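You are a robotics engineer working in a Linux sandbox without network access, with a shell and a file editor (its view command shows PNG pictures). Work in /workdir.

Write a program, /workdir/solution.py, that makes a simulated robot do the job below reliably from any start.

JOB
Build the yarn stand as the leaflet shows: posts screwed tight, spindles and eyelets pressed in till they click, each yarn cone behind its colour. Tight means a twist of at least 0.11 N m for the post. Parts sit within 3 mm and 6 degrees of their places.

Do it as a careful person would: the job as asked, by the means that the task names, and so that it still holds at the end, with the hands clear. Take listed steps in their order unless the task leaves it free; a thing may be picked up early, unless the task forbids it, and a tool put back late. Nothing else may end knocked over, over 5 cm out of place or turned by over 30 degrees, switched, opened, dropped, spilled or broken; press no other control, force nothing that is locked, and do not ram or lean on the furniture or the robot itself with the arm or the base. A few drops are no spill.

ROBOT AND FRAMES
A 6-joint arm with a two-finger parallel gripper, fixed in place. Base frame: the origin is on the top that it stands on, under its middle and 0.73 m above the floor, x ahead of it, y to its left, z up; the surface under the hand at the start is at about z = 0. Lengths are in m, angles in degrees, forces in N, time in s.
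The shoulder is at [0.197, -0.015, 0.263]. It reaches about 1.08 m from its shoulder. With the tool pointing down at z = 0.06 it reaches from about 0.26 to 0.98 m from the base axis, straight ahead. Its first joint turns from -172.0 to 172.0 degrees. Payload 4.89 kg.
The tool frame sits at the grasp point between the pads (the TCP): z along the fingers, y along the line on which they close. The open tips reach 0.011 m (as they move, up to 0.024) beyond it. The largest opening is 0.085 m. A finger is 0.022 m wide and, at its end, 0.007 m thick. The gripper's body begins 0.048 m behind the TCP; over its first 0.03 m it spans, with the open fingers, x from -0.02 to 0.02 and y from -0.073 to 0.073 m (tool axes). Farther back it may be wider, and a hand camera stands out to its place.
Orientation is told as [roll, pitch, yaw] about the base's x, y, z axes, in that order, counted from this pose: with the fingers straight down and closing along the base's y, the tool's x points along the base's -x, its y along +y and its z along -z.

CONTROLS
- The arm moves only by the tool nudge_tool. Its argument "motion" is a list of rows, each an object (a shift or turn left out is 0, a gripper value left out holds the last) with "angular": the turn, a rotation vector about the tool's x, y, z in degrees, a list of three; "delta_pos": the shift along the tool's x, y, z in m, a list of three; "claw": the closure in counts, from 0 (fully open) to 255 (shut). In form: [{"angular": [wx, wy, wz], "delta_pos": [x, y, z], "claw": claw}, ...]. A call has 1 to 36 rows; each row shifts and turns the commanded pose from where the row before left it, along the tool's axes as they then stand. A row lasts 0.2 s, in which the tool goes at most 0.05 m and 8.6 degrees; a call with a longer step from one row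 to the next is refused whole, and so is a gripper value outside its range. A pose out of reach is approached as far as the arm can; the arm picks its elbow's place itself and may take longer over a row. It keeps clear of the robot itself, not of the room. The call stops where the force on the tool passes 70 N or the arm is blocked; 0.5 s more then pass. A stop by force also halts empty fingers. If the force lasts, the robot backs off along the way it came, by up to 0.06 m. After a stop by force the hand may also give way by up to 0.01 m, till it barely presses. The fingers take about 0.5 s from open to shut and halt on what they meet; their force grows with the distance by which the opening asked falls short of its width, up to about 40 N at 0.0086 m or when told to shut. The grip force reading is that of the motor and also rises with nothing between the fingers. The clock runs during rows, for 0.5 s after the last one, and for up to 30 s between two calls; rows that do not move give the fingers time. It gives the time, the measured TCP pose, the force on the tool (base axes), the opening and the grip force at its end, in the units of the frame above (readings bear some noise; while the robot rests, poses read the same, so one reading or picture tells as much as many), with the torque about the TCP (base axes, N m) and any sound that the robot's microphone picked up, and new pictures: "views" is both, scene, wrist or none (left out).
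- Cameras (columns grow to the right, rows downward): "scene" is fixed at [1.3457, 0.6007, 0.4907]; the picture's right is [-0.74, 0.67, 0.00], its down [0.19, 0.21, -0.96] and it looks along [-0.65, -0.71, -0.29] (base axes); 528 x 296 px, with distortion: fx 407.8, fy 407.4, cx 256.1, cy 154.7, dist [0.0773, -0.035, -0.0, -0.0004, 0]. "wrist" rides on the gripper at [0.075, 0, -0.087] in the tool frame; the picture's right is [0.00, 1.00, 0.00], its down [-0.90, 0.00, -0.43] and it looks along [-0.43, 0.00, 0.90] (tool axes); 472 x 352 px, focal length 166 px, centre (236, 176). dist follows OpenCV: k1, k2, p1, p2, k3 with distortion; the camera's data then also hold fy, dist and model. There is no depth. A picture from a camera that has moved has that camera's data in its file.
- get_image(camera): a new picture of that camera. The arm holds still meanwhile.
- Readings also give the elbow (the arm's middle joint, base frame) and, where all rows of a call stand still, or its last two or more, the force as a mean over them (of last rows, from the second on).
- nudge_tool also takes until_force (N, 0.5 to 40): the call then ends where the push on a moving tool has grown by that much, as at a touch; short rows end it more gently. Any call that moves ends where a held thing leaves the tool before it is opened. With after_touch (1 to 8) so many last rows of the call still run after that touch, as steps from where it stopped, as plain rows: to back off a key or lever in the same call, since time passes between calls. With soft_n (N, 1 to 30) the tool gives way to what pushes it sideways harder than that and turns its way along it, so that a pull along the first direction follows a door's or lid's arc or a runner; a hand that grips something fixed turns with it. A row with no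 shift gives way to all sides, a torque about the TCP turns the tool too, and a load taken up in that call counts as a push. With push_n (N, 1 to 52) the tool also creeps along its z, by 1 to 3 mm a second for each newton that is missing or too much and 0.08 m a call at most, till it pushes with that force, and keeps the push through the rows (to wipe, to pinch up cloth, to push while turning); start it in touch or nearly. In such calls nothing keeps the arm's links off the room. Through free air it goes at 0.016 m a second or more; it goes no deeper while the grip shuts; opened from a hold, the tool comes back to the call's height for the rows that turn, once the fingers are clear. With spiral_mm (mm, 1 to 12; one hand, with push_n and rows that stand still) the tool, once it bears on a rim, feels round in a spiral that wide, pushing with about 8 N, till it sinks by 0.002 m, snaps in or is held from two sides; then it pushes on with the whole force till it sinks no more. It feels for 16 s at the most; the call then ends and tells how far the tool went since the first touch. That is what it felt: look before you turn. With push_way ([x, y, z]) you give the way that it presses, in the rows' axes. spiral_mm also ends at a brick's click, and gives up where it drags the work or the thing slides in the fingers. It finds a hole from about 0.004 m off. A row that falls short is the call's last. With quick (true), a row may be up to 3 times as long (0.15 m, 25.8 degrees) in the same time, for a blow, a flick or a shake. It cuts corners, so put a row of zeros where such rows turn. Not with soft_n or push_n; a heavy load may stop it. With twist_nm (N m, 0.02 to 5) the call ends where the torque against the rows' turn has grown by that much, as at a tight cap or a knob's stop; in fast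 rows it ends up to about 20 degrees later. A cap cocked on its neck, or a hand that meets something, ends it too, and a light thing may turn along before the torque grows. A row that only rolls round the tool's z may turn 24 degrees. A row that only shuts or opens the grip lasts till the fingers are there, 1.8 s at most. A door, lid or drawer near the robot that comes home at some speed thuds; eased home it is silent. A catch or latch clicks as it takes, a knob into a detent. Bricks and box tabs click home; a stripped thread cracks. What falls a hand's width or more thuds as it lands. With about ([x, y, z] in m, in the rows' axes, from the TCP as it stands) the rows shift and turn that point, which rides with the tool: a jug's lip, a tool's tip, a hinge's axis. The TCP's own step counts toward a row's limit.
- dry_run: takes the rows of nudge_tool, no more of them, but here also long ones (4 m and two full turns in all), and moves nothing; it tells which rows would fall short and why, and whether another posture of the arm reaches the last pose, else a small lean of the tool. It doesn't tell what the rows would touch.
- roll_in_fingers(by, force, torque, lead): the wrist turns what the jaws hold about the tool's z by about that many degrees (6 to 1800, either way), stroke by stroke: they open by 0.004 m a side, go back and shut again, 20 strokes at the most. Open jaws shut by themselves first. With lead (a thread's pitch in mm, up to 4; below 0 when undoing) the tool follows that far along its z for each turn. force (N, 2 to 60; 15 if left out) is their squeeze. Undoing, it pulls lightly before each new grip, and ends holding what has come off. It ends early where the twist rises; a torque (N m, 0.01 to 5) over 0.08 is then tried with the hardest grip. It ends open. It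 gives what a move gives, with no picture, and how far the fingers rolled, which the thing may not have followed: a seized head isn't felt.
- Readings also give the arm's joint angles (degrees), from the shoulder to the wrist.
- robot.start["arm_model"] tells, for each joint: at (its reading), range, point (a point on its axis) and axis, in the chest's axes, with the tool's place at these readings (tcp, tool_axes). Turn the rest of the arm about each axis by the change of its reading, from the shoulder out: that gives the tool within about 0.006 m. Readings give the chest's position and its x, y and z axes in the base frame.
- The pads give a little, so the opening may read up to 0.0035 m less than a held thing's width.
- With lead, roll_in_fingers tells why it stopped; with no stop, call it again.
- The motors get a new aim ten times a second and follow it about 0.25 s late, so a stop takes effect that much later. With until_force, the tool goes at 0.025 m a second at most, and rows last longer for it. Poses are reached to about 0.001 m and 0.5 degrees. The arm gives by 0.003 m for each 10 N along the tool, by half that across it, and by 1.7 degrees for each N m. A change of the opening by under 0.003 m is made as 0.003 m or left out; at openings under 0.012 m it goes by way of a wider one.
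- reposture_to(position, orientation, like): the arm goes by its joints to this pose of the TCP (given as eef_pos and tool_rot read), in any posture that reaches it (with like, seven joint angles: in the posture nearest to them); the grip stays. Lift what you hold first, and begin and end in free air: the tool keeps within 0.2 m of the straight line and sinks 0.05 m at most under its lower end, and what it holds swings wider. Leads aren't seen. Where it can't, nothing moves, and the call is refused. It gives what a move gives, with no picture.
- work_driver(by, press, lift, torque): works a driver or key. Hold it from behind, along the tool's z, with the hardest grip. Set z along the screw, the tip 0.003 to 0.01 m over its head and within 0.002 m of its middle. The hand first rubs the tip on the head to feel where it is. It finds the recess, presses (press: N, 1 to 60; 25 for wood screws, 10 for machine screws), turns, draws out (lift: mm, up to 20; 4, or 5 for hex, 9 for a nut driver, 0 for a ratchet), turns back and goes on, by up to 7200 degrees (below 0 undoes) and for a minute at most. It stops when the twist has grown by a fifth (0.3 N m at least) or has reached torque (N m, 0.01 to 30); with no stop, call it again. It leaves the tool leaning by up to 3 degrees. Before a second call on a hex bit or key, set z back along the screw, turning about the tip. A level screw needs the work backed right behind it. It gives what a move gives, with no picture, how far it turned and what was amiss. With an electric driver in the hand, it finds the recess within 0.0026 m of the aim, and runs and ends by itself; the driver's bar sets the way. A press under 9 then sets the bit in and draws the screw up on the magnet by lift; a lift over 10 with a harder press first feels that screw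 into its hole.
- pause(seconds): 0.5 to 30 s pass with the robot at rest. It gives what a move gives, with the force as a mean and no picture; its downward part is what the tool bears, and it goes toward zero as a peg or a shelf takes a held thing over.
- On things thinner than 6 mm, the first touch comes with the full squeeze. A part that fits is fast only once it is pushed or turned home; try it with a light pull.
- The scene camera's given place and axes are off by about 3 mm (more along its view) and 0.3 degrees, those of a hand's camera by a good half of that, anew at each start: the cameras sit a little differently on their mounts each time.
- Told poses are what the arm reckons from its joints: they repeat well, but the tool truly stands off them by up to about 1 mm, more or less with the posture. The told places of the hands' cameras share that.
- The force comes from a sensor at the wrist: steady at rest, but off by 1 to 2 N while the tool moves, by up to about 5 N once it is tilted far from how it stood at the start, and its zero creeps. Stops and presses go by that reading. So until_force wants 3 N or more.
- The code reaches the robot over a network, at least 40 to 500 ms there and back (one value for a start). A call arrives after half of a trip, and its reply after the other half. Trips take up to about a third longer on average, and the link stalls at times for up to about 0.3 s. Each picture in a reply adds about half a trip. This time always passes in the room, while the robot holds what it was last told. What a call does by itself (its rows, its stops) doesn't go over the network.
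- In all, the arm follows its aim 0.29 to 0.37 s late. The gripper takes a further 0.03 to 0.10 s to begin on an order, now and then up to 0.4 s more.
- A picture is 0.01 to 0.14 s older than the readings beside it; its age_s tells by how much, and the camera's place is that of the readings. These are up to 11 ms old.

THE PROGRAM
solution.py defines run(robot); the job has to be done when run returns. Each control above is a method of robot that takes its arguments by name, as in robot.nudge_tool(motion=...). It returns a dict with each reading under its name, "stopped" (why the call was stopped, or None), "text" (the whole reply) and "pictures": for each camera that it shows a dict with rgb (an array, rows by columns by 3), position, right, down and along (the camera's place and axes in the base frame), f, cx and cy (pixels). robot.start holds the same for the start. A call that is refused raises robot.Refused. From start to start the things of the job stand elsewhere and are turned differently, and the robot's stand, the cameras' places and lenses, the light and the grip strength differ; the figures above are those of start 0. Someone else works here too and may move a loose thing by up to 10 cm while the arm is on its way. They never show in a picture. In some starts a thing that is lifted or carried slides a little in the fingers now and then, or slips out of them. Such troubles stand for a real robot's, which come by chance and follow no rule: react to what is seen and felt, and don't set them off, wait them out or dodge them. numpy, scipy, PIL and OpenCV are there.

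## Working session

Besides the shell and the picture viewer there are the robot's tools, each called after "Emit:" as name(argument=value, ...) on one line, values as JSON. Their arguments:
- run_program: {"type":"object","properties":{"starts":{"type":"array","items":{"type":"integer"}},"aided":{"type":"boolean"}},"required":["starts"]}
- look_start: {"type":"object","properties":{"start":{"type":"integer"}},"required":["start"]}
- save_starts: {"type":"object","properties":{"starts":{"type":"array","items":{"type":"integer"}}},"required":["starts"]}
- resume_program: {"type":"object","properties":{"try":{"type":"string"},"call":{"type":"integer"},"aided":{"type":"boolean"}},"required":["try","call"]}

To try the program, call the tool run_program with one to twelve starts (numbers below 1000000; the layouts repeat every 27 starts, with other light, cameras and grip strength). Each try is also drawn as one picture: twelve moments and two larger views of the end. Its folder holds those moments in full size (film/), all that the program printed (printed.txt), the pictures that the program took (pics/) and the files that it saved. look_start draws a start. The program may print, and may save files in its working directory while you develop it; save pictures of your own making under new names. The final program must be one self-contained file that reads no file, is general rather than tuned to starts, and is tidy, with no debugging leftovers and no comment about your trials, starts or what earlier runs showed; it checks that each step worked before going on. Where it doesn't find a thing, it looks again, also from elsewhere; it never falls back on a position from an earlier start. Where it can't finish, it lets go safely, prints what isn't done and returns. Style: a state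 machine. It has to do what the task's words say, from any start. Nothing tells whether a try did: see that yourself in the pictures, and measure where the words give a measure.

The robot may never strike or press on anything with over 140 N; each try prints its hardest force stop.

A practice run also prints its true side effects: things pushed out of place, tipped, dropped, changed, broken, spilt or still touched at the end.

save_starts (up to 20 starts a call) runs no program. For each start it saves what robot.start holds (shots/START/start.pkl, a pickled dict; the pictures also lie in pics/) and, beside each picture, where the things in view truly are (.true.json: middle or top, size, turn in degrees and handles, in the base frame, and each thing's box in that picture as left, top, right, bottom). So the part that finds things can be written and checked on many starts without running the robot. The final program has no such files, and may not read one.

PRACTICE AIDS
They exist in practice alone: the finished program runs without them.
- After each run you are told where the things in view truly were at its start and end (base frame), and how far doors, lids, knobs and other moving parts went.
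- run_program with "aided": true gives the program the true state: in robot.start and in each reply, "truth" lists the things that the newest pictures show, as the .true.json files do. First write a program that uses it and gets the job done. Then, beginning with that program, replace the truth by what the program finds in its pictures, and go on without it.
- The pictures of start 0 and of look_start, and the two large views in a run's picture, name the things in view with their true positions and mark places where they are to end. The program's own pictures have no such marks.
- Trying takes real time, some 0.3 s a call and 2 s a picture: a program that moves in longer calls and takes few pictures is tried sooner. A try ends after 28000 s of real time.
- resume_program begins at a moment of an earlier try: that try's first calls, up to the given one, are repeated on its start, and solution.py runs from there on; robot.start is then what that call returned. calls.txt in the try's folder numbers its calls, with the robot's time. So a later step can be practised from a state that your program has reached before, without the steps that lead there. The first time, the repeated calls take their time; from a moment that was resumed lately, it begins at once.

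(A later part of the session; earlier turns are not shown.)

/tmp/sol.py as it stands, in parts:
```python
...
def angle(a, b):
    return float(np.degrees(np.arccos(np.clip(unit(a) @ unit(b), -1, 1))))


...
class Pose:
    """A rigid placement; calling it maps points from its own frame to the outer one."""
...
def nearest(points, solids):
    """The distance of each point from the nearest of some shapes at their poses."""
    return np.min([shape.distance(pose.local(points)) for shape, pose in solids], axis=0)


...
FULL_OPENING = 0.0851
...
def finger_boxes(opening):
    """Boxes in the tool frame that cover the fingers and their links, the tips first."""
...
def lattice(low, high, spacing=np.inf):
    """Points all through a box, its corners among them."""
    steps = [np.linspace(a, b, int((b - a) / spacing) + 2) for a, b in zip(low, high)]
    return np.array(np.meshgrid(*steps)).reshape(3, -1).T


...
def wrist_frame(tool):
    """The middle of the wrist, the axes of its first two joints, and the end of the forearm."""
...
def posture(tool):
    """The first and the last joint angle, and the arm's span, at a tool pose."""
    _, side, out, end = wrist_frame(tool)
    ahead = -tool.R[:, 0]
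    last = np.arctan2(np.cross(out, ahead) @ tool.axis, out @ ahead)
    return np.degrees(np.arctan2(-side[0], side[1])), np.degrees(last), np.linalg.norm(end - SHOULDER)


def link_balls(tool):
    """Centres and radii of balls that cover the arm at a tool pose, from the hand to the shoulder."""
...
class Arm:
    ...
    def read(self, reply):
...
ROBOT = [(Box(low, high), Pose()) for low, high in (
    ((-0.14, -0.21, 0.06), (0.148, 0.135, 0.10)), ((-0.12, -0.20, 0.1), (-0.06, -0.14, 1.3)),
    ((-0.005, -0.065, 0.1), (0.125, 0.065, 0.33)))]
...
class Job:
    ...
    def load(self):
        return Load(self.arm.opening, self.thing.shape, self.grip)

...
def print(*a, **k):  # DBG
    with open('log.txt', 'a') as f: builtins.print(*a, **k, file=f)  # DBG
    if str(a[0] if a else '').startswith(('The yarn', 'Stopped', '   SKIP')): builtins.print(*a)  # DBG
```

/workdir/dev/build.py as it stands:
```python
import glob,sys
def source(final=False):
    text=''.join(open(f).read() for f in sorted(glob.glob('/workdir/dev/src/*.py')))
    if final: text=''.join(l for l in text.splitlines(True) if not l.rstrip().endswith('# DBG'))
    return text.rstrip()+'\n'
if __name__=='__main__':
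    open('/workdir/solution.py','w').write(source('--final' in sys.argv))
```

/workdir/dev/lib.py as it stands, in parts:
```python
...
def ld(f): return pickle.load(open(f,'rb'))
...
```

```bash
cd /workdir && python dev/build.py && cd dev && cat > t_self2.py <<'EOF'
from lib import *
data=[(Pose(p,R),k) for p,R,k in ld('/tmp/self.pkl')]
F=np.concatenate([lattice(*b,0.012) for b in finger_boxes(FULL_OPENING)])
print(len(F),[tuple(np.round(b,3).ravel()) for b in finger_boxes(FULL_OPENING)])
def feats(q):
    balls,radii=link_balls(q); h=q(F); w,side,out,end=wrist_frame(q)
    return [(cdist(h,balls[18:28])-radii[18:28]).min(),(cdist(h,balls[28:])-radii[28:]).min(),nearest(h,ROBOT).min(),
            (cdist(balls[:18],balls[28:])-radii[28:]-radii[:18,None]).min(),(nearest(balls[:28],ROBOT)-radii[:28]).min(),angle(q.axis,side),posture(q)[2]]
bad=np.array([feats(q) for q,k in data if k==1]); ok=np.array([feats(q) for q,k in data if k==0][::2])
np.set_printoptions(precision=3,suppress=True)
print('finger-fore finger-upper finger-robot wrist-upper arm-robot J5 span')
c1=bad[:,5]>140
print('class1',c1.sum(),'finger-fore',np.sort(bad[c1,0]),'J5',np.sort(bad[c1,5])[:8])
r=bad[~c1]
print('others with fingers near something')
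for x in r[np.argsort(r[:,:3].min(1))][:30]: print(x)
print('ok min',ok.min(0))
for i in range(5): print(i,np.sort(ok[:,i])[:12])
EOF
python t_self2.py; ls t_plan.py t_fplan.py; cat t_plan.py | head -50
```

```text
720 [(np.float64(-0.011), np.float64(0.043), np.float64(-0.009), np.float64(0.011), np.float64(0.051), np.float64(0.011)), (np.float64(-0.011), np.float64(-0.051), np.float64(-0.009), np.float64(0.011), np.float64(-0.043), np.float64(0.011)), (np.float64(-0.011), np.float64(0.043), np.float64(-0.029), np.float64(0.011), np.float64(0.056), np.float64(-0.009)), (np.float64(-0.011), np.float64(-0.056), np.float64(-0.029), np.float64(0.011), np.float64(-0.043), np.float64(-0.009)), (np.float64(-0.008), np.float64(0.045), np.float64(-0.055), np.float64(0.008), np.float64(0.086), np.float64(-0.029)), (np.float64(-0.008), np.float64(-0.086), np.float64(-0.055), np.float64(0.008), np.float64(-0.045), np.float64(-0.029)), (np.float64(-0.019), np.float64(0.045), np.float64(-0.055), np.float64(0.019), np.float64(0.059), np.float64(-0.038)), (np.float64(-0.019), np.float64(-0.059), np.float64(-0.055), np.float64(0.019), np.float64(-0.045), np.float64(-0.038)), (np.float64(-0.019), np.float64(0.01), np.float64(-0.095), np.float64(0.019), np.float64(0.073), np.float64(-0.045)), (np.float64(-0.019), np.float64(-0.073), np.float64(-0.095), np.float64(0.019), np.float64(-0.01), np.float64(-0.045))]
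finger-fore finger-upper finger-robot wrist-upper arm-robot J5 span
class1 55 finger-fore [0.007 0.007 0.007 0.008 0.01  0.011 0.011 0.011 0.012 0.012 0.012 0.012 0.013 0.013 0.013 0.013 0.013 0.013 0.013 0.014 0.014 0.014 0.014 0.014 0.014 0.014 0.014 0.015
 0.015 0.015 0.015 0.015 0.015 0.015 0.015 0.015 0.015 0.015 0.016 0.016 0.016 0.016 0.016 0.016 0.016 0.016 0.016 0.016 0.017 0.017 0.017 0.018 0.018 0.019 0.064] J5 [146.936 147.033 147.169 147.286 147.589 147.678 147.68  147.695]
others with fingers near something
[ 0.169 -0.008  0.087  0.074  0.105 66.019  0.238]
[ 0.158 -0.007  0.079  0.085  0.112 72.663  0.247]
[ 0.164 -0.004  0.098  0.051  0.065 68.569  0.193]
[ 0.149 -0.     0.02   0.053  0.074 77.325  0.227]
[ 0.19   0.     0.113  0.026  0.053 59.567  0.173]
[ 0.181  0.001  0.086  0.032  0.048 58.308  0.168]
[ 0.165  0.002  0.074  0.066  0.071 83.105  0.211]
[ 0.182  0.007  0.102  0.034  0.096 51.22   0.254]
[ 0.192  0.008  0.087  0.031  0.046 62.553  0.175]
[  0.107   0.214   0.009   0.018   0.026 109.564   0.15 ]
[ 0.163  0.014  0.07   0.069  0.068 69.323  0.228]
[ 0.196  0.015  0.108  0.043  0.047 45.671  0.238]
[ 0.15   0.092  0.016  0.044  0.009 85.807  0.194]
[ 0.144  0.016  0.067  0.108  0.118 80.194  0.282]
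[ 0.162  0.019  0.107  0.116 -0.012 73.666  0.335]
[ 0.135  0.192  0.019  0.041  0.01  90.     0.191]
[  0.103   0.226   0.022   0.02    0.031 101.976   0.153]
[ 0.194  0.027  0.117  0.112 -0.01  50.184  0.31 ]
[ 0.16   0.149  0.036  0.103 -0.004 71.09   0.263]
[ 0.173  0.037  0.081  0.053  0.064 67.62   0.206]
[  0.04    0.242   0.129   0.077   0.009 133.613   0.234]
[ 0.15   0.15   0.04   0.041 -0.008 83.056  0.191]
[ 0.183  0.067  0.041  0.059 -0.004 57.911  0.205]
[ 0.127  0.049  0.046  0.115  0.123 90.     0.283]
[  0.046   0.148   0.082   0.001   0.015 130.614   0.15 ]
[  0.053   0.259   0.091   0.083   0.009 127.536   0.235]
[ 0.189  0.159  0.058  0.074 -0.006 70.143  0.231]
[  0.073   0.217   0.059   0.025   0.009 117.298   0.157]
[ 0.211  0.06   0.156  0.015  0.041 37.559  0.153]
[  0.063   0.225   0.164   0.053   0.002 127.781   0.217]
ok min [ 0.008  0.001  0.009 -0.002 -0.009 20.002  0.145]
0 [0.008 0.008 0.008 0.012 0.012 0.013 0.013 0.013 0.014 0.014 0.015 0.015]
1 [0.001 0.005 0.006 0.012 0.012 0.013 0.013 0.013 0.013 0.014 0.015 0.016]
2 [0.009 0.011 0.015 0.016 0.021 0.022 0.024 0.027 0.028 0.032 0.034 0.036]
3 [-0.002  0.001  0.002  0.004  0.005  0.006  0.007  0.008  0.008  0.009  0.009  0.009]
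4 [-0.009 -0.008 -0.006 -0.005 -0.005 -0.003 -0.002 -0.001 -0.001 -0.     0.     0.   ]
t_fplan.py
t_plan.py
# offline planner check on the true layouts
from lib import *
from kitframe import frame
import sol
class FakeArm: roll=0
def bench_of(s):
    o,R,T=frame(s); R3=np.eye(3); R3[:2,:2]=R
    b=Bench(FakeArm()); b.base=Pose((*o,0),R3)@Pose((0.005,0,BASE_TOP)); b.furnish()
    at=lambda u,v,z: Pose(b.base((u,v,z-BASE_TOP)))
    b.things=[Thing(POST,at(u,-.108,.0114)) for u in (.08,.15)]+[Thing(SPINDLE,at(u,v,.01)) for u in(-.245,-.305) for v in (.037,.107)]
    b.things+=[Thing(EYELET,at(u,.117,.0102)) for u in (.225,.265,.305,.345)]
    b.things+=[Thing(CONE,at(u,v,.0084)) for u in (.24,.325) for v in (-.06,.04)]
    for t in T:
        if t['name']=='cone holder': b.things.append(Thing(HOLDER,Pose((*t['centre'][:2],max(t['centre'][2]-.019,0)))))
        if t['name']=='guide bar': b.things.append(Thing(BAR,Pose(np.array(t['centre'])+.007*Z,turn(Z,t['yaw']))))
    return b
def room(route,load,ob): return min(load.clearance(p,ob) for p in route)
if __name__=='__main__':
  for s in map(int,sys.argv[1:]):
    b=bench_of(s); aim=pointing(b.base((0,0,.25)),0); msgs=[]; t0=time.time(); rows=0
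    steps=[(POST,u) for u in POST_PLACES]+[(sh,u) for sh in (SPINDLE,HOLDER,CONE) for u in CONE_PLACES]+[(BAR,0)]+[(EYELET,u) for u in CONE_PLACES]
    for sh,u in steps:
        L=sorted(b.loose(sh),key=lambda t:np.linalg.norm(t.pose.p-b.base.p))
        if not L: continue
        th=L[0]; G=plan_grasps(th,b.obstacles(th),posture(aim)[1])
        if not G: msgs.append(f'NOGRASP {sh.name} {b.base.local(th.pose.p).round(3)}'); b.things.remove(th); continue
        g=G[0]; hov=within_reach(backed_off(g.pose,g.opening,sh,th.pose,.2 if sh is BAR else .025))
        r1=plan_route(aim,hov,Load(g.opening),b.obstacles())
        grip=g.tool.inverse(); seat=b.base@Pose((u,0,HANDLING[sh].seat))
        beside=[t for t in b.things if t.built_in and t.shape is not BAR and abs(t.pose.p[0]-u)<.01]
        S=plan_placing(seat,sh,grip,g.opening,b.obstacles(th,*beside),posture(g.pose)[1])
        if not S: msgs.append(f'NOPLACE {sh.name} {u}'); b.things.remove(th); continue
        tool=seat@S[0]@grip.inverse(); goal=within_reach(tool.shifted(max(HANDLING[sh].entry+.03,TRAVEL_FLOOR-seat.p[2])*Z))
        load=Load(g.width,sh,grip); ob=b.obstacles(th); r2=plan_route(g.pose.shifted(.02*Z),goal,load,ob)
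        pv=Load(g.opening).clearance(tool,b.obstacles(th,*beside))
        m=f'{sh.name[:6]} v{g.value*1000:.0f} t{angle(g.pose.axis,-Z):.0f} sp{(g.opening-g.width)*500-1:.0f} pl{pv*1000:.0f}'
        a=room(r1,Load(g.opening),b.obstacles()) if r1 else -1; c=room(r2,load,ob) if r2 else -1
        rows+=len(r1 or [])+len(r2 or [])
        if min(g.value,pv+.003,a,c)<.008 or angle(g.pose.axis,-Z)>8: msgs.append(m+f' r{a*1000:.0f}/{c*1000:.0f}')
        th.pose,th.built_in=b.base.inverse()@seat@S[0],True
        aim=backed_off(tool,g.opening,sh,seat@S[0],.025)
    print(s,f'{time.time()-t0:.0f}s rows {rows}','; '.join(msgs),flush=True)
```

```bash
cd /workdir && grep -n -E "FIND white|SKIPPED|FLUNG" runs/021_start5/log.txt | awk -F: '{print $1": "$2}' | cut -c1-90 | head -50; python - <<'EOF'
import pickle,glob,re
import numpy as np
rows=[]
for d in sorted(glob.glob('runs/0[12]*_start*')):
    try: log=open(d+'/log.txt').read(); notes=pickle.load(open(d+'/notes.pkl','rb'))['notes']
    except Exception: continue
    if 'shades' not in log: continue
    tilt={}
    for x in notes:
        for t in (x[10] or []) if len(x)>10 else []:
            if t['name'].endswith('guide bar'): tilt[x[0]]=t.get('tilt')
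    last=None
    for l in log.splitlines():
        m=re.match(r'\s+#(\d+) refit guide bar q ([\d.]+).*err \[(.*)\]',l)
        if m: last=(int(m.group(1)),m.group(2),m.group(3).split()[-1])
        m=re.match(r'\s+shades \[(.*?)\] \[(.*?)\]',l)
        if m and m.group(1).strip() and last:
            a=np.array(m.group(1).split(),float); b=np.array(m.group(2).split(),float)
            if len(a)!=len(b) or (a!=b).any(): rows.append((tilt.get(last[0]),a.mean()-b.mean(),a.mean(),b.mean(),last[1],last[2],d[5:]))
for r in sorted(rows,key=lambda r:r[1]): print(r[0],'diff %.2f now %.2f first %.2f'%r[1:4],*r[4:])
EOF
grep -n -A32 "^def fit_resting" dev/src/*.py | cut -d- -f3- | cut -c1-150
```

```text
255:    FLUNG after 7 of 23 at [ 314.74 -402.66  215.65]
311:    FLUNG after 10 of 19 at [ 372.12 -294.22  215.39]
371:    FLUNG after 8 of 17 at [ 411.67 -477.94  146.84]
455:    FLUNG after 7 of 21 at [ 214.56 -524.6   169.61]
503:  875.0 FIND white yarn cone at +105 mm from the middle of the base
518:    FLUNG after 10 of 19 at [ 876.81 -365.96  214.97]
521:  893.5 FIND white yarn cone at +105 mm from the middle of the base
553:    FLUNG after 6 of 17 at [ 879.61 -291.34  171.15]
608:    FLUNG after 10 of 18 at [ 766.67 -364.81  215.11]
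739:    FLUNG after 9 of 30 at [ 900.28 -286.49  218.74]
808: 1446.6 FIND white yarn cone at +105 mm from the middle of the base
847: 1567.5 FIND white yarn cone at +105 mm from the middle of the base
871: 1625.7 FIND white yarn cone at +105 mm from the middle of the base
983: 2067.9 FIND white yarn cone at +105 mm from the middle of the base
1090: 2512.8 FIND white yarn cone at +105 mm from the middle of the base
1199:    SKIPPED white yarn cone at +105 mm from the middle of the base
1264:    FLUNG after 11 of 12 at [ 745.26 -327.5   285.01]
1464:    FLUNG after 7 of 14 at [ 878.01 -239.16  167.32]
1644:    FLUNG after 7 of 17 at [ 929.7  -220.56  143.09]
2138:    SKIPPED eyelet at -35 mm from the middle of the base
2595:    FLUNG after 11 of 13 at [ 543.41 -290.28  266.22]
0 diff -0.01 now 0.21 first 0.23 0.80 -0.27 019_start22
0 diff -0.00 now 0.22 first 0.23 0.82 0.08 019_start4
0 diff -0.00 now 0.22 first 0.22 0.89 0.09 019_start0
0 diff -0.00 now 0.26 first 0.27 0.81 0.16 021_start1
0 diff 0.00 now 0.23 first 0.23 0.82 -0.16 019_start17
0 diff 0.01 now 0.26 first 0.26 0.86 0.08 019_start1
0 diff 0.01 now 0.24 first 0.23 0.77 -0.23 019_start22
0 diff 0.02 now 0.28 first 0.26 0.78 -0.69 021_start9
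0 diff 0.02 now 0.19 first 0.17 0.78 -0.5 021_start23
0 diff 0.04 now 0.25 first 0.21 0.75 -0.16 021_start22
0 diff 0.04 now 0.24 first 0.21 0.85 0.12 021_start4
0 diff 0.04 now 0.26 first 0.21 0.85 -0.1 021_start22
0 diff 0.05 now 0.29 first 0.24 0.82 -0.04 021_start17
0 diff 0.07 now 0.33 first 0.26 0.90 -0.41 021_start9
0 diff 0.08 now 0.24 first 0.17 0.82 -1.08 021_start23
8 diff 0.08 now 0.30 first 0.21 0.83 -0.53 021_start22
0 diff 0.10 now 0.31 first 0.21 0.79 -0.07 021_start0
0 diff 0.10 now 0.27 first 0.17 0.81 -0.46 021_start23
0 diff 0.11 now 0.33 first 0.21 0.85 -0.14 021_start22
180 diff 0.23 now 0.49 first 0.26 0.68 -2.86 021_start9
180 diff 0.32 now 0.58 first 0.27 0.81 -0.99 021_start1
180 diff 0.33 now 0.49 first 0.17 0.76 -2. 021_start23
180 diff 0.38 now 0.60 first 0.23 0.75 -1.8 019_start22
180 diff 0.39 now 0.56 first 0.17 0.74 -1.54 019_start23
180 diff 0.39 now 0.56 first 0.17 0.76 -1.69 019_start23
180 diff 0.40 now 0.57 first 0.17 0.77 -1.39 019_start23
180 diff 0.40 now 0.57 first 0.17 0.77 -1.25 019_start23
180 diff 0.40 now 0.58 first 0.17 0.78 0.18 019_start23
180 diff 0.41 now 0.63 first 0.23 0.78 -2.11 019_start22
180 diff 0.41 now 0.57 first 0.17 0.77 -1.26 021_start23
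180 diff 0.41 now 0.59 first 0.17 0.72 -0.67 019_start23
180 diff 0.42 now 0.59 first 0.17 0.78 -1.56 019_start23
180 diff 0.43 now 0.65 first 0.23 0.77 -1.66 019_start22
180 diff 0.43 now 0.65 first 0.23 0.76 -1.73 019_start22
180 diff 0.43 now 0.66 first 0.23 0.75 -0.81 019_start22
180 diff 0.48 now 0.70 first 0.21 0.83 -1.43 021_start22
180 diff 0.49 now 0.67 first 0.17 0.73 -0.29 019_start23
0 diff 0.49 now 0.73 first 0.24 0.92 -0.3 021_start17
180 diff 0.52 now 0.72 first 0.21 0.79 -0.96 021_start4
dev/src/d_search.py:122:def fit_resting(views, shape, pose, others=()):
    """Fits a loose part. The bar and the holders may lie aslant on the edge of the mat."""
    if shape not in ASLANT:
        return fit(views, shape, pose, (0.003, 0.003, 0.0003, 0, 0, 0), others, (4, 3, 2, 1.5))
    spread, pivot, starts = ASLANT[shape]
    best = fit(views, shape, pose, spread, others, pivot=pivot)
    for start in starts:
        if 0.25 < best[1] < 0.75:
            best = max(best, fit(views, shape, pose, spread, others, pivot=pivot, start=start),
                       key=lambda f: f[1])
    if angle(best[0].axis, Z) < 10:
        level = Pose(best[0].p, swing(best[0].axis, Z) @ best[0].R)
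        level = fit(views, shape, level, spread[:3] + (0, 0, spread[5]), others, (2, 1.5, 1.5))
        if level[1] > best[1] - 0.04:
            return level
    return best


def fit_in_hand(view, shape, grip, pinch):
    """Fits a held part as it was held, as having slid down, and as having swung in the fingers.

    Gives its pose in the tool's frame, the agreement, and whether it has moved.
    """
    prior, yaw = view.tool @ grip, 0.4 * (shape is BAR)
    fits = [(0, fit([view], shape, prior, (0.0004, 0.0003, 0.0004, 0.15, 0.4, yaw), (), (3, 2, 1.5, 1.5), pinch))]
    for doubt, spread, pitches, depths in ((0.05, 0.4, (0,), (0, -0.004, -0.008, 0.004)),
                                           (0.10, 12, (0, 5, -5, 12, -12, 24, -24), (-0.001,))):
        fits += [(doubt, fit([view], shape, prior, (0.0004, 0.0003, 0.005, 0.15, spread, yaw), (),
                             (5, 3, 2, 1.5, 1.5), pinch, (0, 0, z, 0, pitch, 0)))
                 for z in depths for pitch in pitches if fits[0][1][1] + doubt < 0.85]
    doubt, (pose, quality) = max(fits, key=lambda f: f[1][1] - f[0])
    print('   in hand', ' '.join('%.2f' % max([f[1][1] for f in fits if f[0] == d], default=0) for d in (0, 0.05, 0.1)), doubt)  # DBG
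    return view.tool.inverse() @ pose, quality, doubt > 0
```

```bash
cd /workdir && sed -n 503,535p runs/021_start5/log.txt | grep -vE "route|grasp miss" | cut -c1-170; echo ...; sed -n 808,1010p runs/021_start5/log.txt | grep -vE "route|grasp miss|RETRY" | awk '/ examine /{if(++k%3!=0)next} {print}' | sed -e 's/\[0. 0. 0. 0. 0. 0.\] //' | uniq | cut -c1-170
```

```text
 875.0 FIND white yarn cone at +105 mm from the middle of the base
   grasp value 0.0120 tilt 21 op 0.060 roll -161 span 0.799
   grasp value 0.0120 tilt 21 op 0.060 roll -161 span 0.799
   #109 refit yarn cone q 0.65 [0.23 1.1  0.23 0.   0.   0.  ] err [ 0.38  1.08 -0.06]
 881.9 TAKE 
   #110 refit yarn cone q 0.74 [-0.13  0.06  0.15  0.    0.    0.  ] err [0.42 0.94 0.09]
   gripped 0.0420 of 0.0405 37.3 [-0.87 -0.36  2.6 ] [ 0.07 -0.07 -0.02]
 888.4 CARRY 
   placing value 0.0222
   ! 891.6 thud None
   FLUNG after 10 of 19 at [ 876.81 -365.96  214.97]
   TROUBLE the yarn cone slipped out of the fingers
 893.5 RETRY 
 893.5 FIND white yarn cone at +105 mm from the middle of the base
   found yarn cone 0.65(0.966 -0.292) 0.61(0.881 -0.292) 0.55(0.881 -0.390) 0.26(0.529 -0.318)X 0.25(0.780 -0.338) 0.23(0.912 -0.197)
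   leads 0.47(0.995 -0.331) 0.24(0.746 -0.475) 0.20(0.776 -0.430) 0.18(0.308 -0.298) 0.11(0.818 -0.466) 0.08(0.779 -0.370)
   examined 0.25 0.30 0.59 lean 92 [ 993.76 -330.     29.47]
   #117 examine yarn cone q 0.59 [0. 0. 0. 0. 0. 0.] err [ 0.76  1.   -0.53]
   #118 examine yarn cone q 0.59 [0. 0. 0. 0. 0. 0.] err [ 0.76  1.   -0.53]
...
1446.6 FIND white yarn cone at +105 mm from the middle of the base
   found yarn cone 0.23(0.787 -0.336) 0.23(0.912 -0.204) 0.22(0.646 -0.335) 0.20(0.541 -0.265) 0.19(0.762 -0.396) 0.19(0.525 -0.334)X
   leads 0.28(0.966 -0.352) 0.21(0.894 -0.325) 0.15(0.999 -0.319) 0.15(0.819 -0.466) 0.13(0.756 -0.472) 0.08(0.789 -0.424)
   examined 0.45 0.19 0.72 lean 95 [ 992.85 -330.17   30.98]
   #199 examine yarn cone q 0.72 err [-0.15  0.83  0.98]
   grasp value -0.0229 tilt 20 op 0.069 roll 100 span 0.807
   #200 refit yarn cone q 0.74 [ 0.42 -0.14  0.09 -0.13 -0.05 -0.  ] err [-0.08  0.85  0.58]
1524.9 TAKE 
   #201 refit yarn cone q 0.61 [ 0.12 -0.1   0.08 -0.04  0.42  0.  ] err [-0.13  1.05  0.97]
   gripped 0.0456 of 0.0487 27.7 [-0.09  0.47  0.29] [-0.04 -0.04 -0.07]
1534.8 SET_DOWN 
   set down worth -0.0084
   in hand 0.63 0.63 0.65 0
   #202 hand yarn cone q 0.63 [-0.05  0.03 -0.04 -0.07  0.17 -0.  ] err [-0.5   0.61  0.49]
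   examined 0.77 0.76 0.77 lean 95 [ 336.75 -361.98   29.7 ]
   #205 examine yarn cone q 0.77 err [-0.25  1.02 -0.3 ]
1567.5 FIND white yarn cone at +105 mm from the middle of the base
   grasp value 0.0203 tilt 41 op 0.067 roll -67 span 0.197
   #206 refit yarn cone q 0.59 [-0.1  -0.11  0.08 -0.18  0.49 -0.  ] err [-0.31  1.01 -0.57]
1587.4 TAKE 
   #207 refit yarn cone q 0.55 [ 0.36 -0.27 -0.05 -0.42 -0.26 -0.  ] err [-0.26  1.04 -0.39]
   gripped 0.0451 of 0.0470 27.1 [0.65 0.12 0.16] [ 0.    0.07 -0.1 ]
1596.2 SET_DOWN 
   set down worth 0.0185
   in hand 0.65 0.68 0.69 0
   #208 hand yarn cone q 0.65 [-0.05 -0.17 -0.46 -0.02  0.32 -0.  ] err [0.06 0.76 0.16]
   examined 0.50 0.27 0.50 lean 1 [559.05 -68.09  43.52]
   #211 examine yarn cone q 0.50 err [-0.95 -0.09  0.52]
1625.7 FIND white yarn cone at +105 mm from the middle of the base
   grasp value 0.0240 tilt 0 op 0.060 roll -113 span 0.390
   #212 refit yarn cone q 0.34 [ 0.92  0.91 -0.14  0.    0.    0.  ] err [-0.03  0.82  0.38]
   found yarn cone 0.28(0.560 -0.074) 0.15(0.426 -0.176) 0.15(0.597 -0.010) 0.14(0.525 -0.010)
   found yarn cone 0.23(0.560 -0.075) 0.12(0.487 -0.004) 0.12(0.560 -0.005) 0.12(0.632 -0.005) 0.08(0.446 -0.206)
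   found yarn cone 0.31(0.556 -0.069) 0.25(0.914 -0.198) 0.22(0.647 -0.334) 0.21(0.617 -0.290) 0.21(0.580 -0.321)X 0.20(0.541 -0.265)
   leads 0.56(0.561 -0.067) 0.34(0.513 -0.079) 0.25(0.924 -0.376) 0.23(0.738 -0.460) 0.14(0.762 -0.427) 0.14(0.819 -0.466)
   examined 0.48 0.48 0.47 lean 0 [559.61 -68.11  43.31]
   #222 examine yarn cone q 0.48 err [-0.39 -0.11  0.31]
   examined 0.12 0.18 0.14 lean 89 [ 549.9  -111.65   26.13]
   #225 examine yarn cone q 0.18 err [-10.1  -43.65 -16.87]
   examined 0.17 0.16 lean 78 [ 959.41 -363.15   44.18]
   #228 examine yarn cone q 0.17 err [284.41 -35.15 -36.82]
   examined 0.20 0.26 0.23 lean 62 [ 748.16 -482.09   60.7 ]
   #231 examine yarn cone q 0.26 err [  73.16 -154.09  -20.3 ]
   found yarn cone 0.37(0.477 -0.346) 0.29(0.560 -0.067) 0.28(0.943 -0.198) 0.26(0.476 -0.299) 0.24(0.574 -0.290) 0.23(0.546 -0.358)
   leads 0.52(0.762 -0.502) 0.51(0.327 -0.172) 0.48(0.954 -0.172) 0.44(0.666 -0.199) 0.42(0.951 -0.127) 0.42(0.957 -0.250)
   examined 0.21 0.29 0.27 lean 116 [ 765.76 -527.63   29.99]
   #238 examine yarn cone q 0.29 err [  90.76 -199.63  -51.01]
   examined 0.20 0.22 0.24 lean 105 [ 289.02 -195.24   36.43]
   #241 examine yarn cone q 0.24 err [-247.98  132.76  -44.57]
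   examined 0.26 0.26 0.25 lean 95 [ 950.28 -202.79   47.49]
   #244 examine yarn cone q 0.26 err [275.28 125.21 -33.51]
   examined 0.19 0.13 0.14 lean 130 [ 689.67 -194.4    46.09]
   #247 examine yarn cone q 0.19 err [ 14.67 133.6  -34.91]
   found yarn cone 0.35(0.582 -0.344)X 0.31(0.721 -0.493) 0.31(0.545 -0.291) 0.31(0.597 -0.293) 0.28(0.744 -0.330)X 0.26(0.497 -0.356)
   leads 0.52(0.948 -0.208) 0.47(0.105 -0.229) 0.40(0.690 -0.511) 0.39(0.324 -0.328) 0.21(0.576 -0.052) 0.18(0.381 -0.502)
   examined 0.27 0.30 0.31 lean 88 [ 953.05 -214.23   52.72]
   #254 examine yarn cone q 0.31 err [278.05 113.77 -28.28]
   examined 0.10 0.16 0.21 lean 100 [ 113.58 -223.61   27.71]
   #257 examine yarn cone q 0.21 err [-423.42  104.39  -53.29]
   examined 0.27 0.29 0.31 lean 70 [ 715.32 -522.06   37.58]
   #260 examine yarn cone q 0.31 err [  40.32 -194.06  -43.42]
   examined 0.15 0.15 0.15 lean 103 [ 298.64 -314.58   31.34]
   #263 examine yarn cone q 0.15 err [-238.36   13.42  -49.66]
   TROUBLE no white yarn cone was found within reach
2067.9 FIND white yarn cone at +105 mm from the middle of the base
   found yarn cone 0.31(0.556 -0.068) 0.24(0.733 -0.317) 0.23(0.789 -0.337) 0.20(0.646 -0.335) 0.20(0.542 -0.265) 0.19(0.903 -0.204)
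   leads 0.29(0.561 -0.067) 0.21(0.891 -0.328) 0.14(0.720 -0.301) 0.13(0.819 -0.466) 0.11(0.921 -0.376) 0.10(0.726 -0.460)
   examined 0.47 0.47 0.46 lean 0 [559.5  -67.89  43.4 ]
   #272 examine yarn cone q 0.47 err [-0.5   0.11  0.4 ]
   examined 0.11 0.16 0.16 lean 57 [ 920.   -294.23   53.81]
   #275 examine yarn cone q 0.16 err [245.    33.77 -27.19]
   examined 0.22 0.33 0.36 lean 107 [ 712.23 -299.94   54.71]
```

```bash
cd /workdir && python - <<'EOF'
import glob,re,collections
import numpy as np
T=collections.defaultdict(list);F=collections.defaultdict(list)
for f in glob.glob('runs/01[89]*/log.txt')+glob.glob('runs/021*/log.txt'):
    L=open(f).read().splitlines()
    for i,l in enumerate(L):
        if l.startswith('   examined'):
            for k in L[i+1:i+4]:
                m=re.match(r'\s+#\d+ examine (.*?) q ([\d.]+) .*err \[(.*)\]',k)
                if m:
                    e=np.linalg.norm(np.array(m.group(3).split(),float))
                    (T if e<6 else F)[m.group(1)].append((float(m.group(2)),round(e))); break
for k in T:
    print(k,'true',len(T[k]),[q for q,e in sorted(T[k])[:14]]); print('   false',len(F[k]),sorted(F[k])[-14:])
EOF
sed -n '/^def fit_matt/,$p' dev/src/d_strays.py
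```

```text
spindle true 8 [0.71, 0.72, 0.73, 0.73, 0.74, 0.75, 0.82, 0.86]
   false 5 [(0.21, 98), (0.28, 21), (0.28, 127), (0.34, 104), (0.36, 447)]
cone holder true 31 [0.59, 0.6, 0.68, 0.7, 0.72, 0.72, 0.73, 0.75, 0.75, 0.76, 0.76, 0.78, 0.78, 0.78]
   false 2 [(0.0, 66), (0.0, 169)]
yarn cone true 135 [0.0, 0.0, 0.0, 0.0, 0.0, 0.44, 0.47, 0.48, 0.5, 0.5, 0.59, 0.63, 0.64, 0.64]
   false 141 [(0.4, 87), (0.41, 20), (0.42, 9), (0.42, 215), (0.44, 19), (0.44, 88), (0.45, 7), (0.45, 33), (0.45, 448), (0.46, 61), (0.46, 447), (0.53, 41), (0.54, 13), (0.55, 40)]
eyelet true 19 [0.48, 0.71, 0.73, 0.74, 0.74, 0.74, 0.76, 0.76, 0.76, 0.76, 0.76, 0.77, 0.77, 0.77]
   false 308 [(0.78, 292), (0.78, 471), (0.78, 472), (0.79, 141), (0.79, 191), (0.79, 290), (0.79, 361), (0.79, 389), (0.8, 462), (0.81, 117), (0.81, 324), (0.82, 183), (0.82, 391), (0.85, 491)]
def fit_matt(views, shape, pose, others, ground):
    """Fits a part as the first view shows it, at any height and slant, and either way round."""
    middle = pose(shape.middle)
    ray = unit(views[0].pose.p - middle)
    side = unit(np.cross(pose.axis + 1e-3 * X, ray))

    def fitted(centre, R, reaches):
        found = fit(views, shape, Pose(centre - R @ shape.middle, R), (0.005, 0.005, 0.005, 10, 10, 0),
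                    others, reaches, shape.height / 2)[0]
        return found, proof(views, shape, found, others) - 30 * max(unrest(shape, found, others, ground) - 0.003, 0)

    turns = [turn(side, a) for a in (0, 16, -16, 34, -34)] + [turn(np.cross(side, pose.axis), a) for a in (24, -24)]
    best = max((fitted(middle + rise * ray / ray[2], R @ pose.R, (5, 3, 2))
                for rise in (0, 0.010, 0.020, -0.009) + (0.04,) * (shape is CONE) for R in turns), key=lambda f: f[1])[0]
    return max((fitted(best(shape.middle * slide), best.R @ turn(X, flip), (4, 3, 2, 1.5, 1.5))
                for flip in (0, 180) for slide in (1, 1.12, 0.88)), key=lambda f: f[1])


class Shine:
    """The look of a lying spindle. Its flanks mirror the ground, so its outline is faint;
    but the picture is streaked within the outline, and plain just outside it."""

    def __init__(self):
        heights = np.r_[np.arange(-5, 18), np.arange(18, 80, 3), np.arange(80, 100)] / 1000
        h, s = (a.ravel() for a in np.meshgrid(heights, np.arange(-11, 12) / 1000))
        off = SPINDLE.distance(np.stack([s, 0 * s, h], axis=1)) - 0.0008
        h, s, off = h[off < 0.004], s[off < 0.004], off[off < 0.004]
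        ends, outside = (h < 0.0008) | (h > 0.0932), ramp(off, 0.001, 0.002)
        inside = ramp(off, 0.0012, 0.0002) * (1 + (off > -0.0012)) * ~ends
        faces = (h == 0.011) * (np.abs(s) < 0.0061) + np.isin(h, (0, 0.094)) * (np.abs(s) < 0.0036)
        self.lengthwise = (inside - outside) * np.where((h > 0.0175) & (h < 0.0795), 2, 1)
        self.crosswise = 6 * faces - 0.5 * outside * ends
        self.along, self.aside = h[:, None] - SPINDLE.height / 2, s[:, None]

    def score(self, views, middles, axes):
        """How well the views show a spindle with each of these middles and axes."""
        total, count, worth = 0, 0, np.maximum(self.lengthwise, 0)
        for view in views:
            sides = unit(np.cross(axes, view.pose.p - middles))
            points = middles[:, None] + self.along * axes[:, None] + self.aside * sides[:, None]
            across, along, seen = view.slopes(points, axes[:, None])
            total += (seen * ramp(across - 0.7 * along, 0.01, 0.08)) @ self.lengthwise
            total += (seen * ramp(along, 0.02, 0.16)) @ self.crosswise
            count += (0.3 + 0.7 * seen) @ worth
        return total / count - 0.1

    def proof(self, views, pose):
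        """How surely the views show a spindle there: grey, and ending where a mere edge would go on."""
        middles = pose(np.outer([0.5, -0.5, 1.5], SPINDLE.height * Z))
        here, *beyond = self.score(views, middles, np.tile(pose.axis, (3, 1)))
        grey = colour_share(views, 'metal', pose(inner_points(SPINDLE)))
        return (here - 0.4 * max(*beyond, 0)) * ramp(grey, 0.1, 0.6)

    @staticmethod
    def hovering(middles, axes, ground):
        """By how much the two halves of the spindle would miss resting on the ground."""
        h = np.linspace(0, SPINDLE.height, 16)
        points = middles[:, None] + (h[:, None] - SPINDLE.height / 2) * axes[:, None]
        gaps = points[..., 2] - SPINDLE.radius_at(h) - ground_height(points, ground)
        return np.abs(np.minimum(gaps.reshape(-1, 2, 8).min(axis=2), 0.006)).sum(axis=1)

    def fit(self, views, pose, spread, ground):
        """Draws poses round the best so far, ever more narrowly. Gives the best pose and its score."""
        draw = np.random.default_rng(0).multivariate_normal
        ends, scatter = pose([(0, 0, 0), SPINDLE.height * Z]).ravel(), np.diag(np.tile(spread, 2) ** 2)
        for _ in range(12):
            tries = np.vstack([ends, draw(ends, scatter, 120)])
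            middles, axes = (tries[:, :3] + tries[:, 3:]) / 2, unit(tries[:, 3:] - tries[:, :3])
            scores = self.score(views, middles, axes) - 10 * self.hovering(middles, axes, ground)
            order = np.argsort(-scores)
            steps = tries[order[:12]] - ends
            ends, scatter = ends + steps.mean(axis=0), 0.35 * scatter + 0.65 * steps.T @ steps / len(steps)
        best = order[0]
        return Pose(middles[best] - axes[best] * SPINDLE.height / 2, swing(Z, axes[best])), scores[best]


SHINE = Shine()


def fit_fallen(views, shape, pose, others, ground):
    """Fits a part from a lead in the first view. Gives its pose, and how surely it is there."""
    if shape is not SPINDLE or not has_fallen(pose):
        return fit_matt(views, shape, pose, others, ground)
    middle = pose(shape.middle)
    ray = unit(views[0].pose.p - middle)
    starts = [Pose(middle + rise * ray / ray[2], turn(unit(np.cross(pose.axis, Z)), tilt) @ pose.R)
              @ Pose(-shape.middle) for rise, tilt in ((0, 0), (0.012, 0), (0.03, 40), (0.03, -40))]
    best = max((SHINE.fit(views, start, (0.005, 0.005, 0.007), ground) for start in starts), key=lambda f: f[1])[0]
    best = max((SHINE.fit(views, best @ end, (0.002, 0.002, 0.002), ground)
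                for end in (Pose(), Pose(shape.height * Z, turn(X, 180)))), key=lambda f: f[1])[0]
    return best, SHINE.proof(views, best)


def refit_fallen(views, shape, pose, others, ground):
    """Refines the pose of a fallen part. Also tells how surely the last view shows it there."""
    if shape is SPINDLE:
        pose = SHINE.fit(views, pose, (0.001, 0.001, 0.001), ground)[0]
        return pose, SHINE.proof(views[-1:], pose)
    pose = fit(views, shape, pose, (0.002, 0.002, 0.002, 3, 3, 0), others, (2, 1.5, 1.5), shape.height / 2)[0]
    return pose, proof(views[-1:], shape, pose, others)


def find_leaning_bar(views, centre, others):
    """Poses in which the bar may lie on or against other things, each with its agreement."""
    for view in views:
        view.colours['wood'] = view.colours['wood'] * view.colours['new']
    ends = np.outer([-1, 1], BAR.high[0] * X)
    rises = lattice((-0.025, -0.025, 0), (0.125, 0.125, 0), 0.011)[::2, :2, None]
    along = np.linspace(-0.18, 0.18, 25)[:, None] + np.arange(-0.08, 0.081, 0.008)[:, None, None]
    lines = []
    for view in views:
        for lead in find_boards([view], BAR, BASE_TOP, centre, 0.6)[:1]:
            rays = view.pose.p - lead(ends)
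            a, b = (lead(ends) + rises * rays / rays[:, 2:]).transpose(1, 0, 2)[..., None, None, :]
            points = ((a + b) / 2 + along * unit(b - a)).reshape(-1, 25, 3)
            shares = colour_share(views, 'wood', points)
            lines.append((shares.max(), points[np.argmax(shares)]))
    found = []
    for _, points in sorted(lines, key=lambda line: -line[0])[:3]:
        way = unit(points[-1] - points[0])
        side = unit(np.cross(Z, way))
        for roll in range(-80, 81, 20):
            pose = Pose(points[12], np.array([way, side, np.cross(way, side)]).T @ turn(X, roll)) @ Pose(-BAR.middle)
            found.append(fit(views, BAR, pose, (0.015, 0.005, 0.008, 10, 3, 2), others, (6, 4, 3, 2, 1.5), -0.007))
    return found
```

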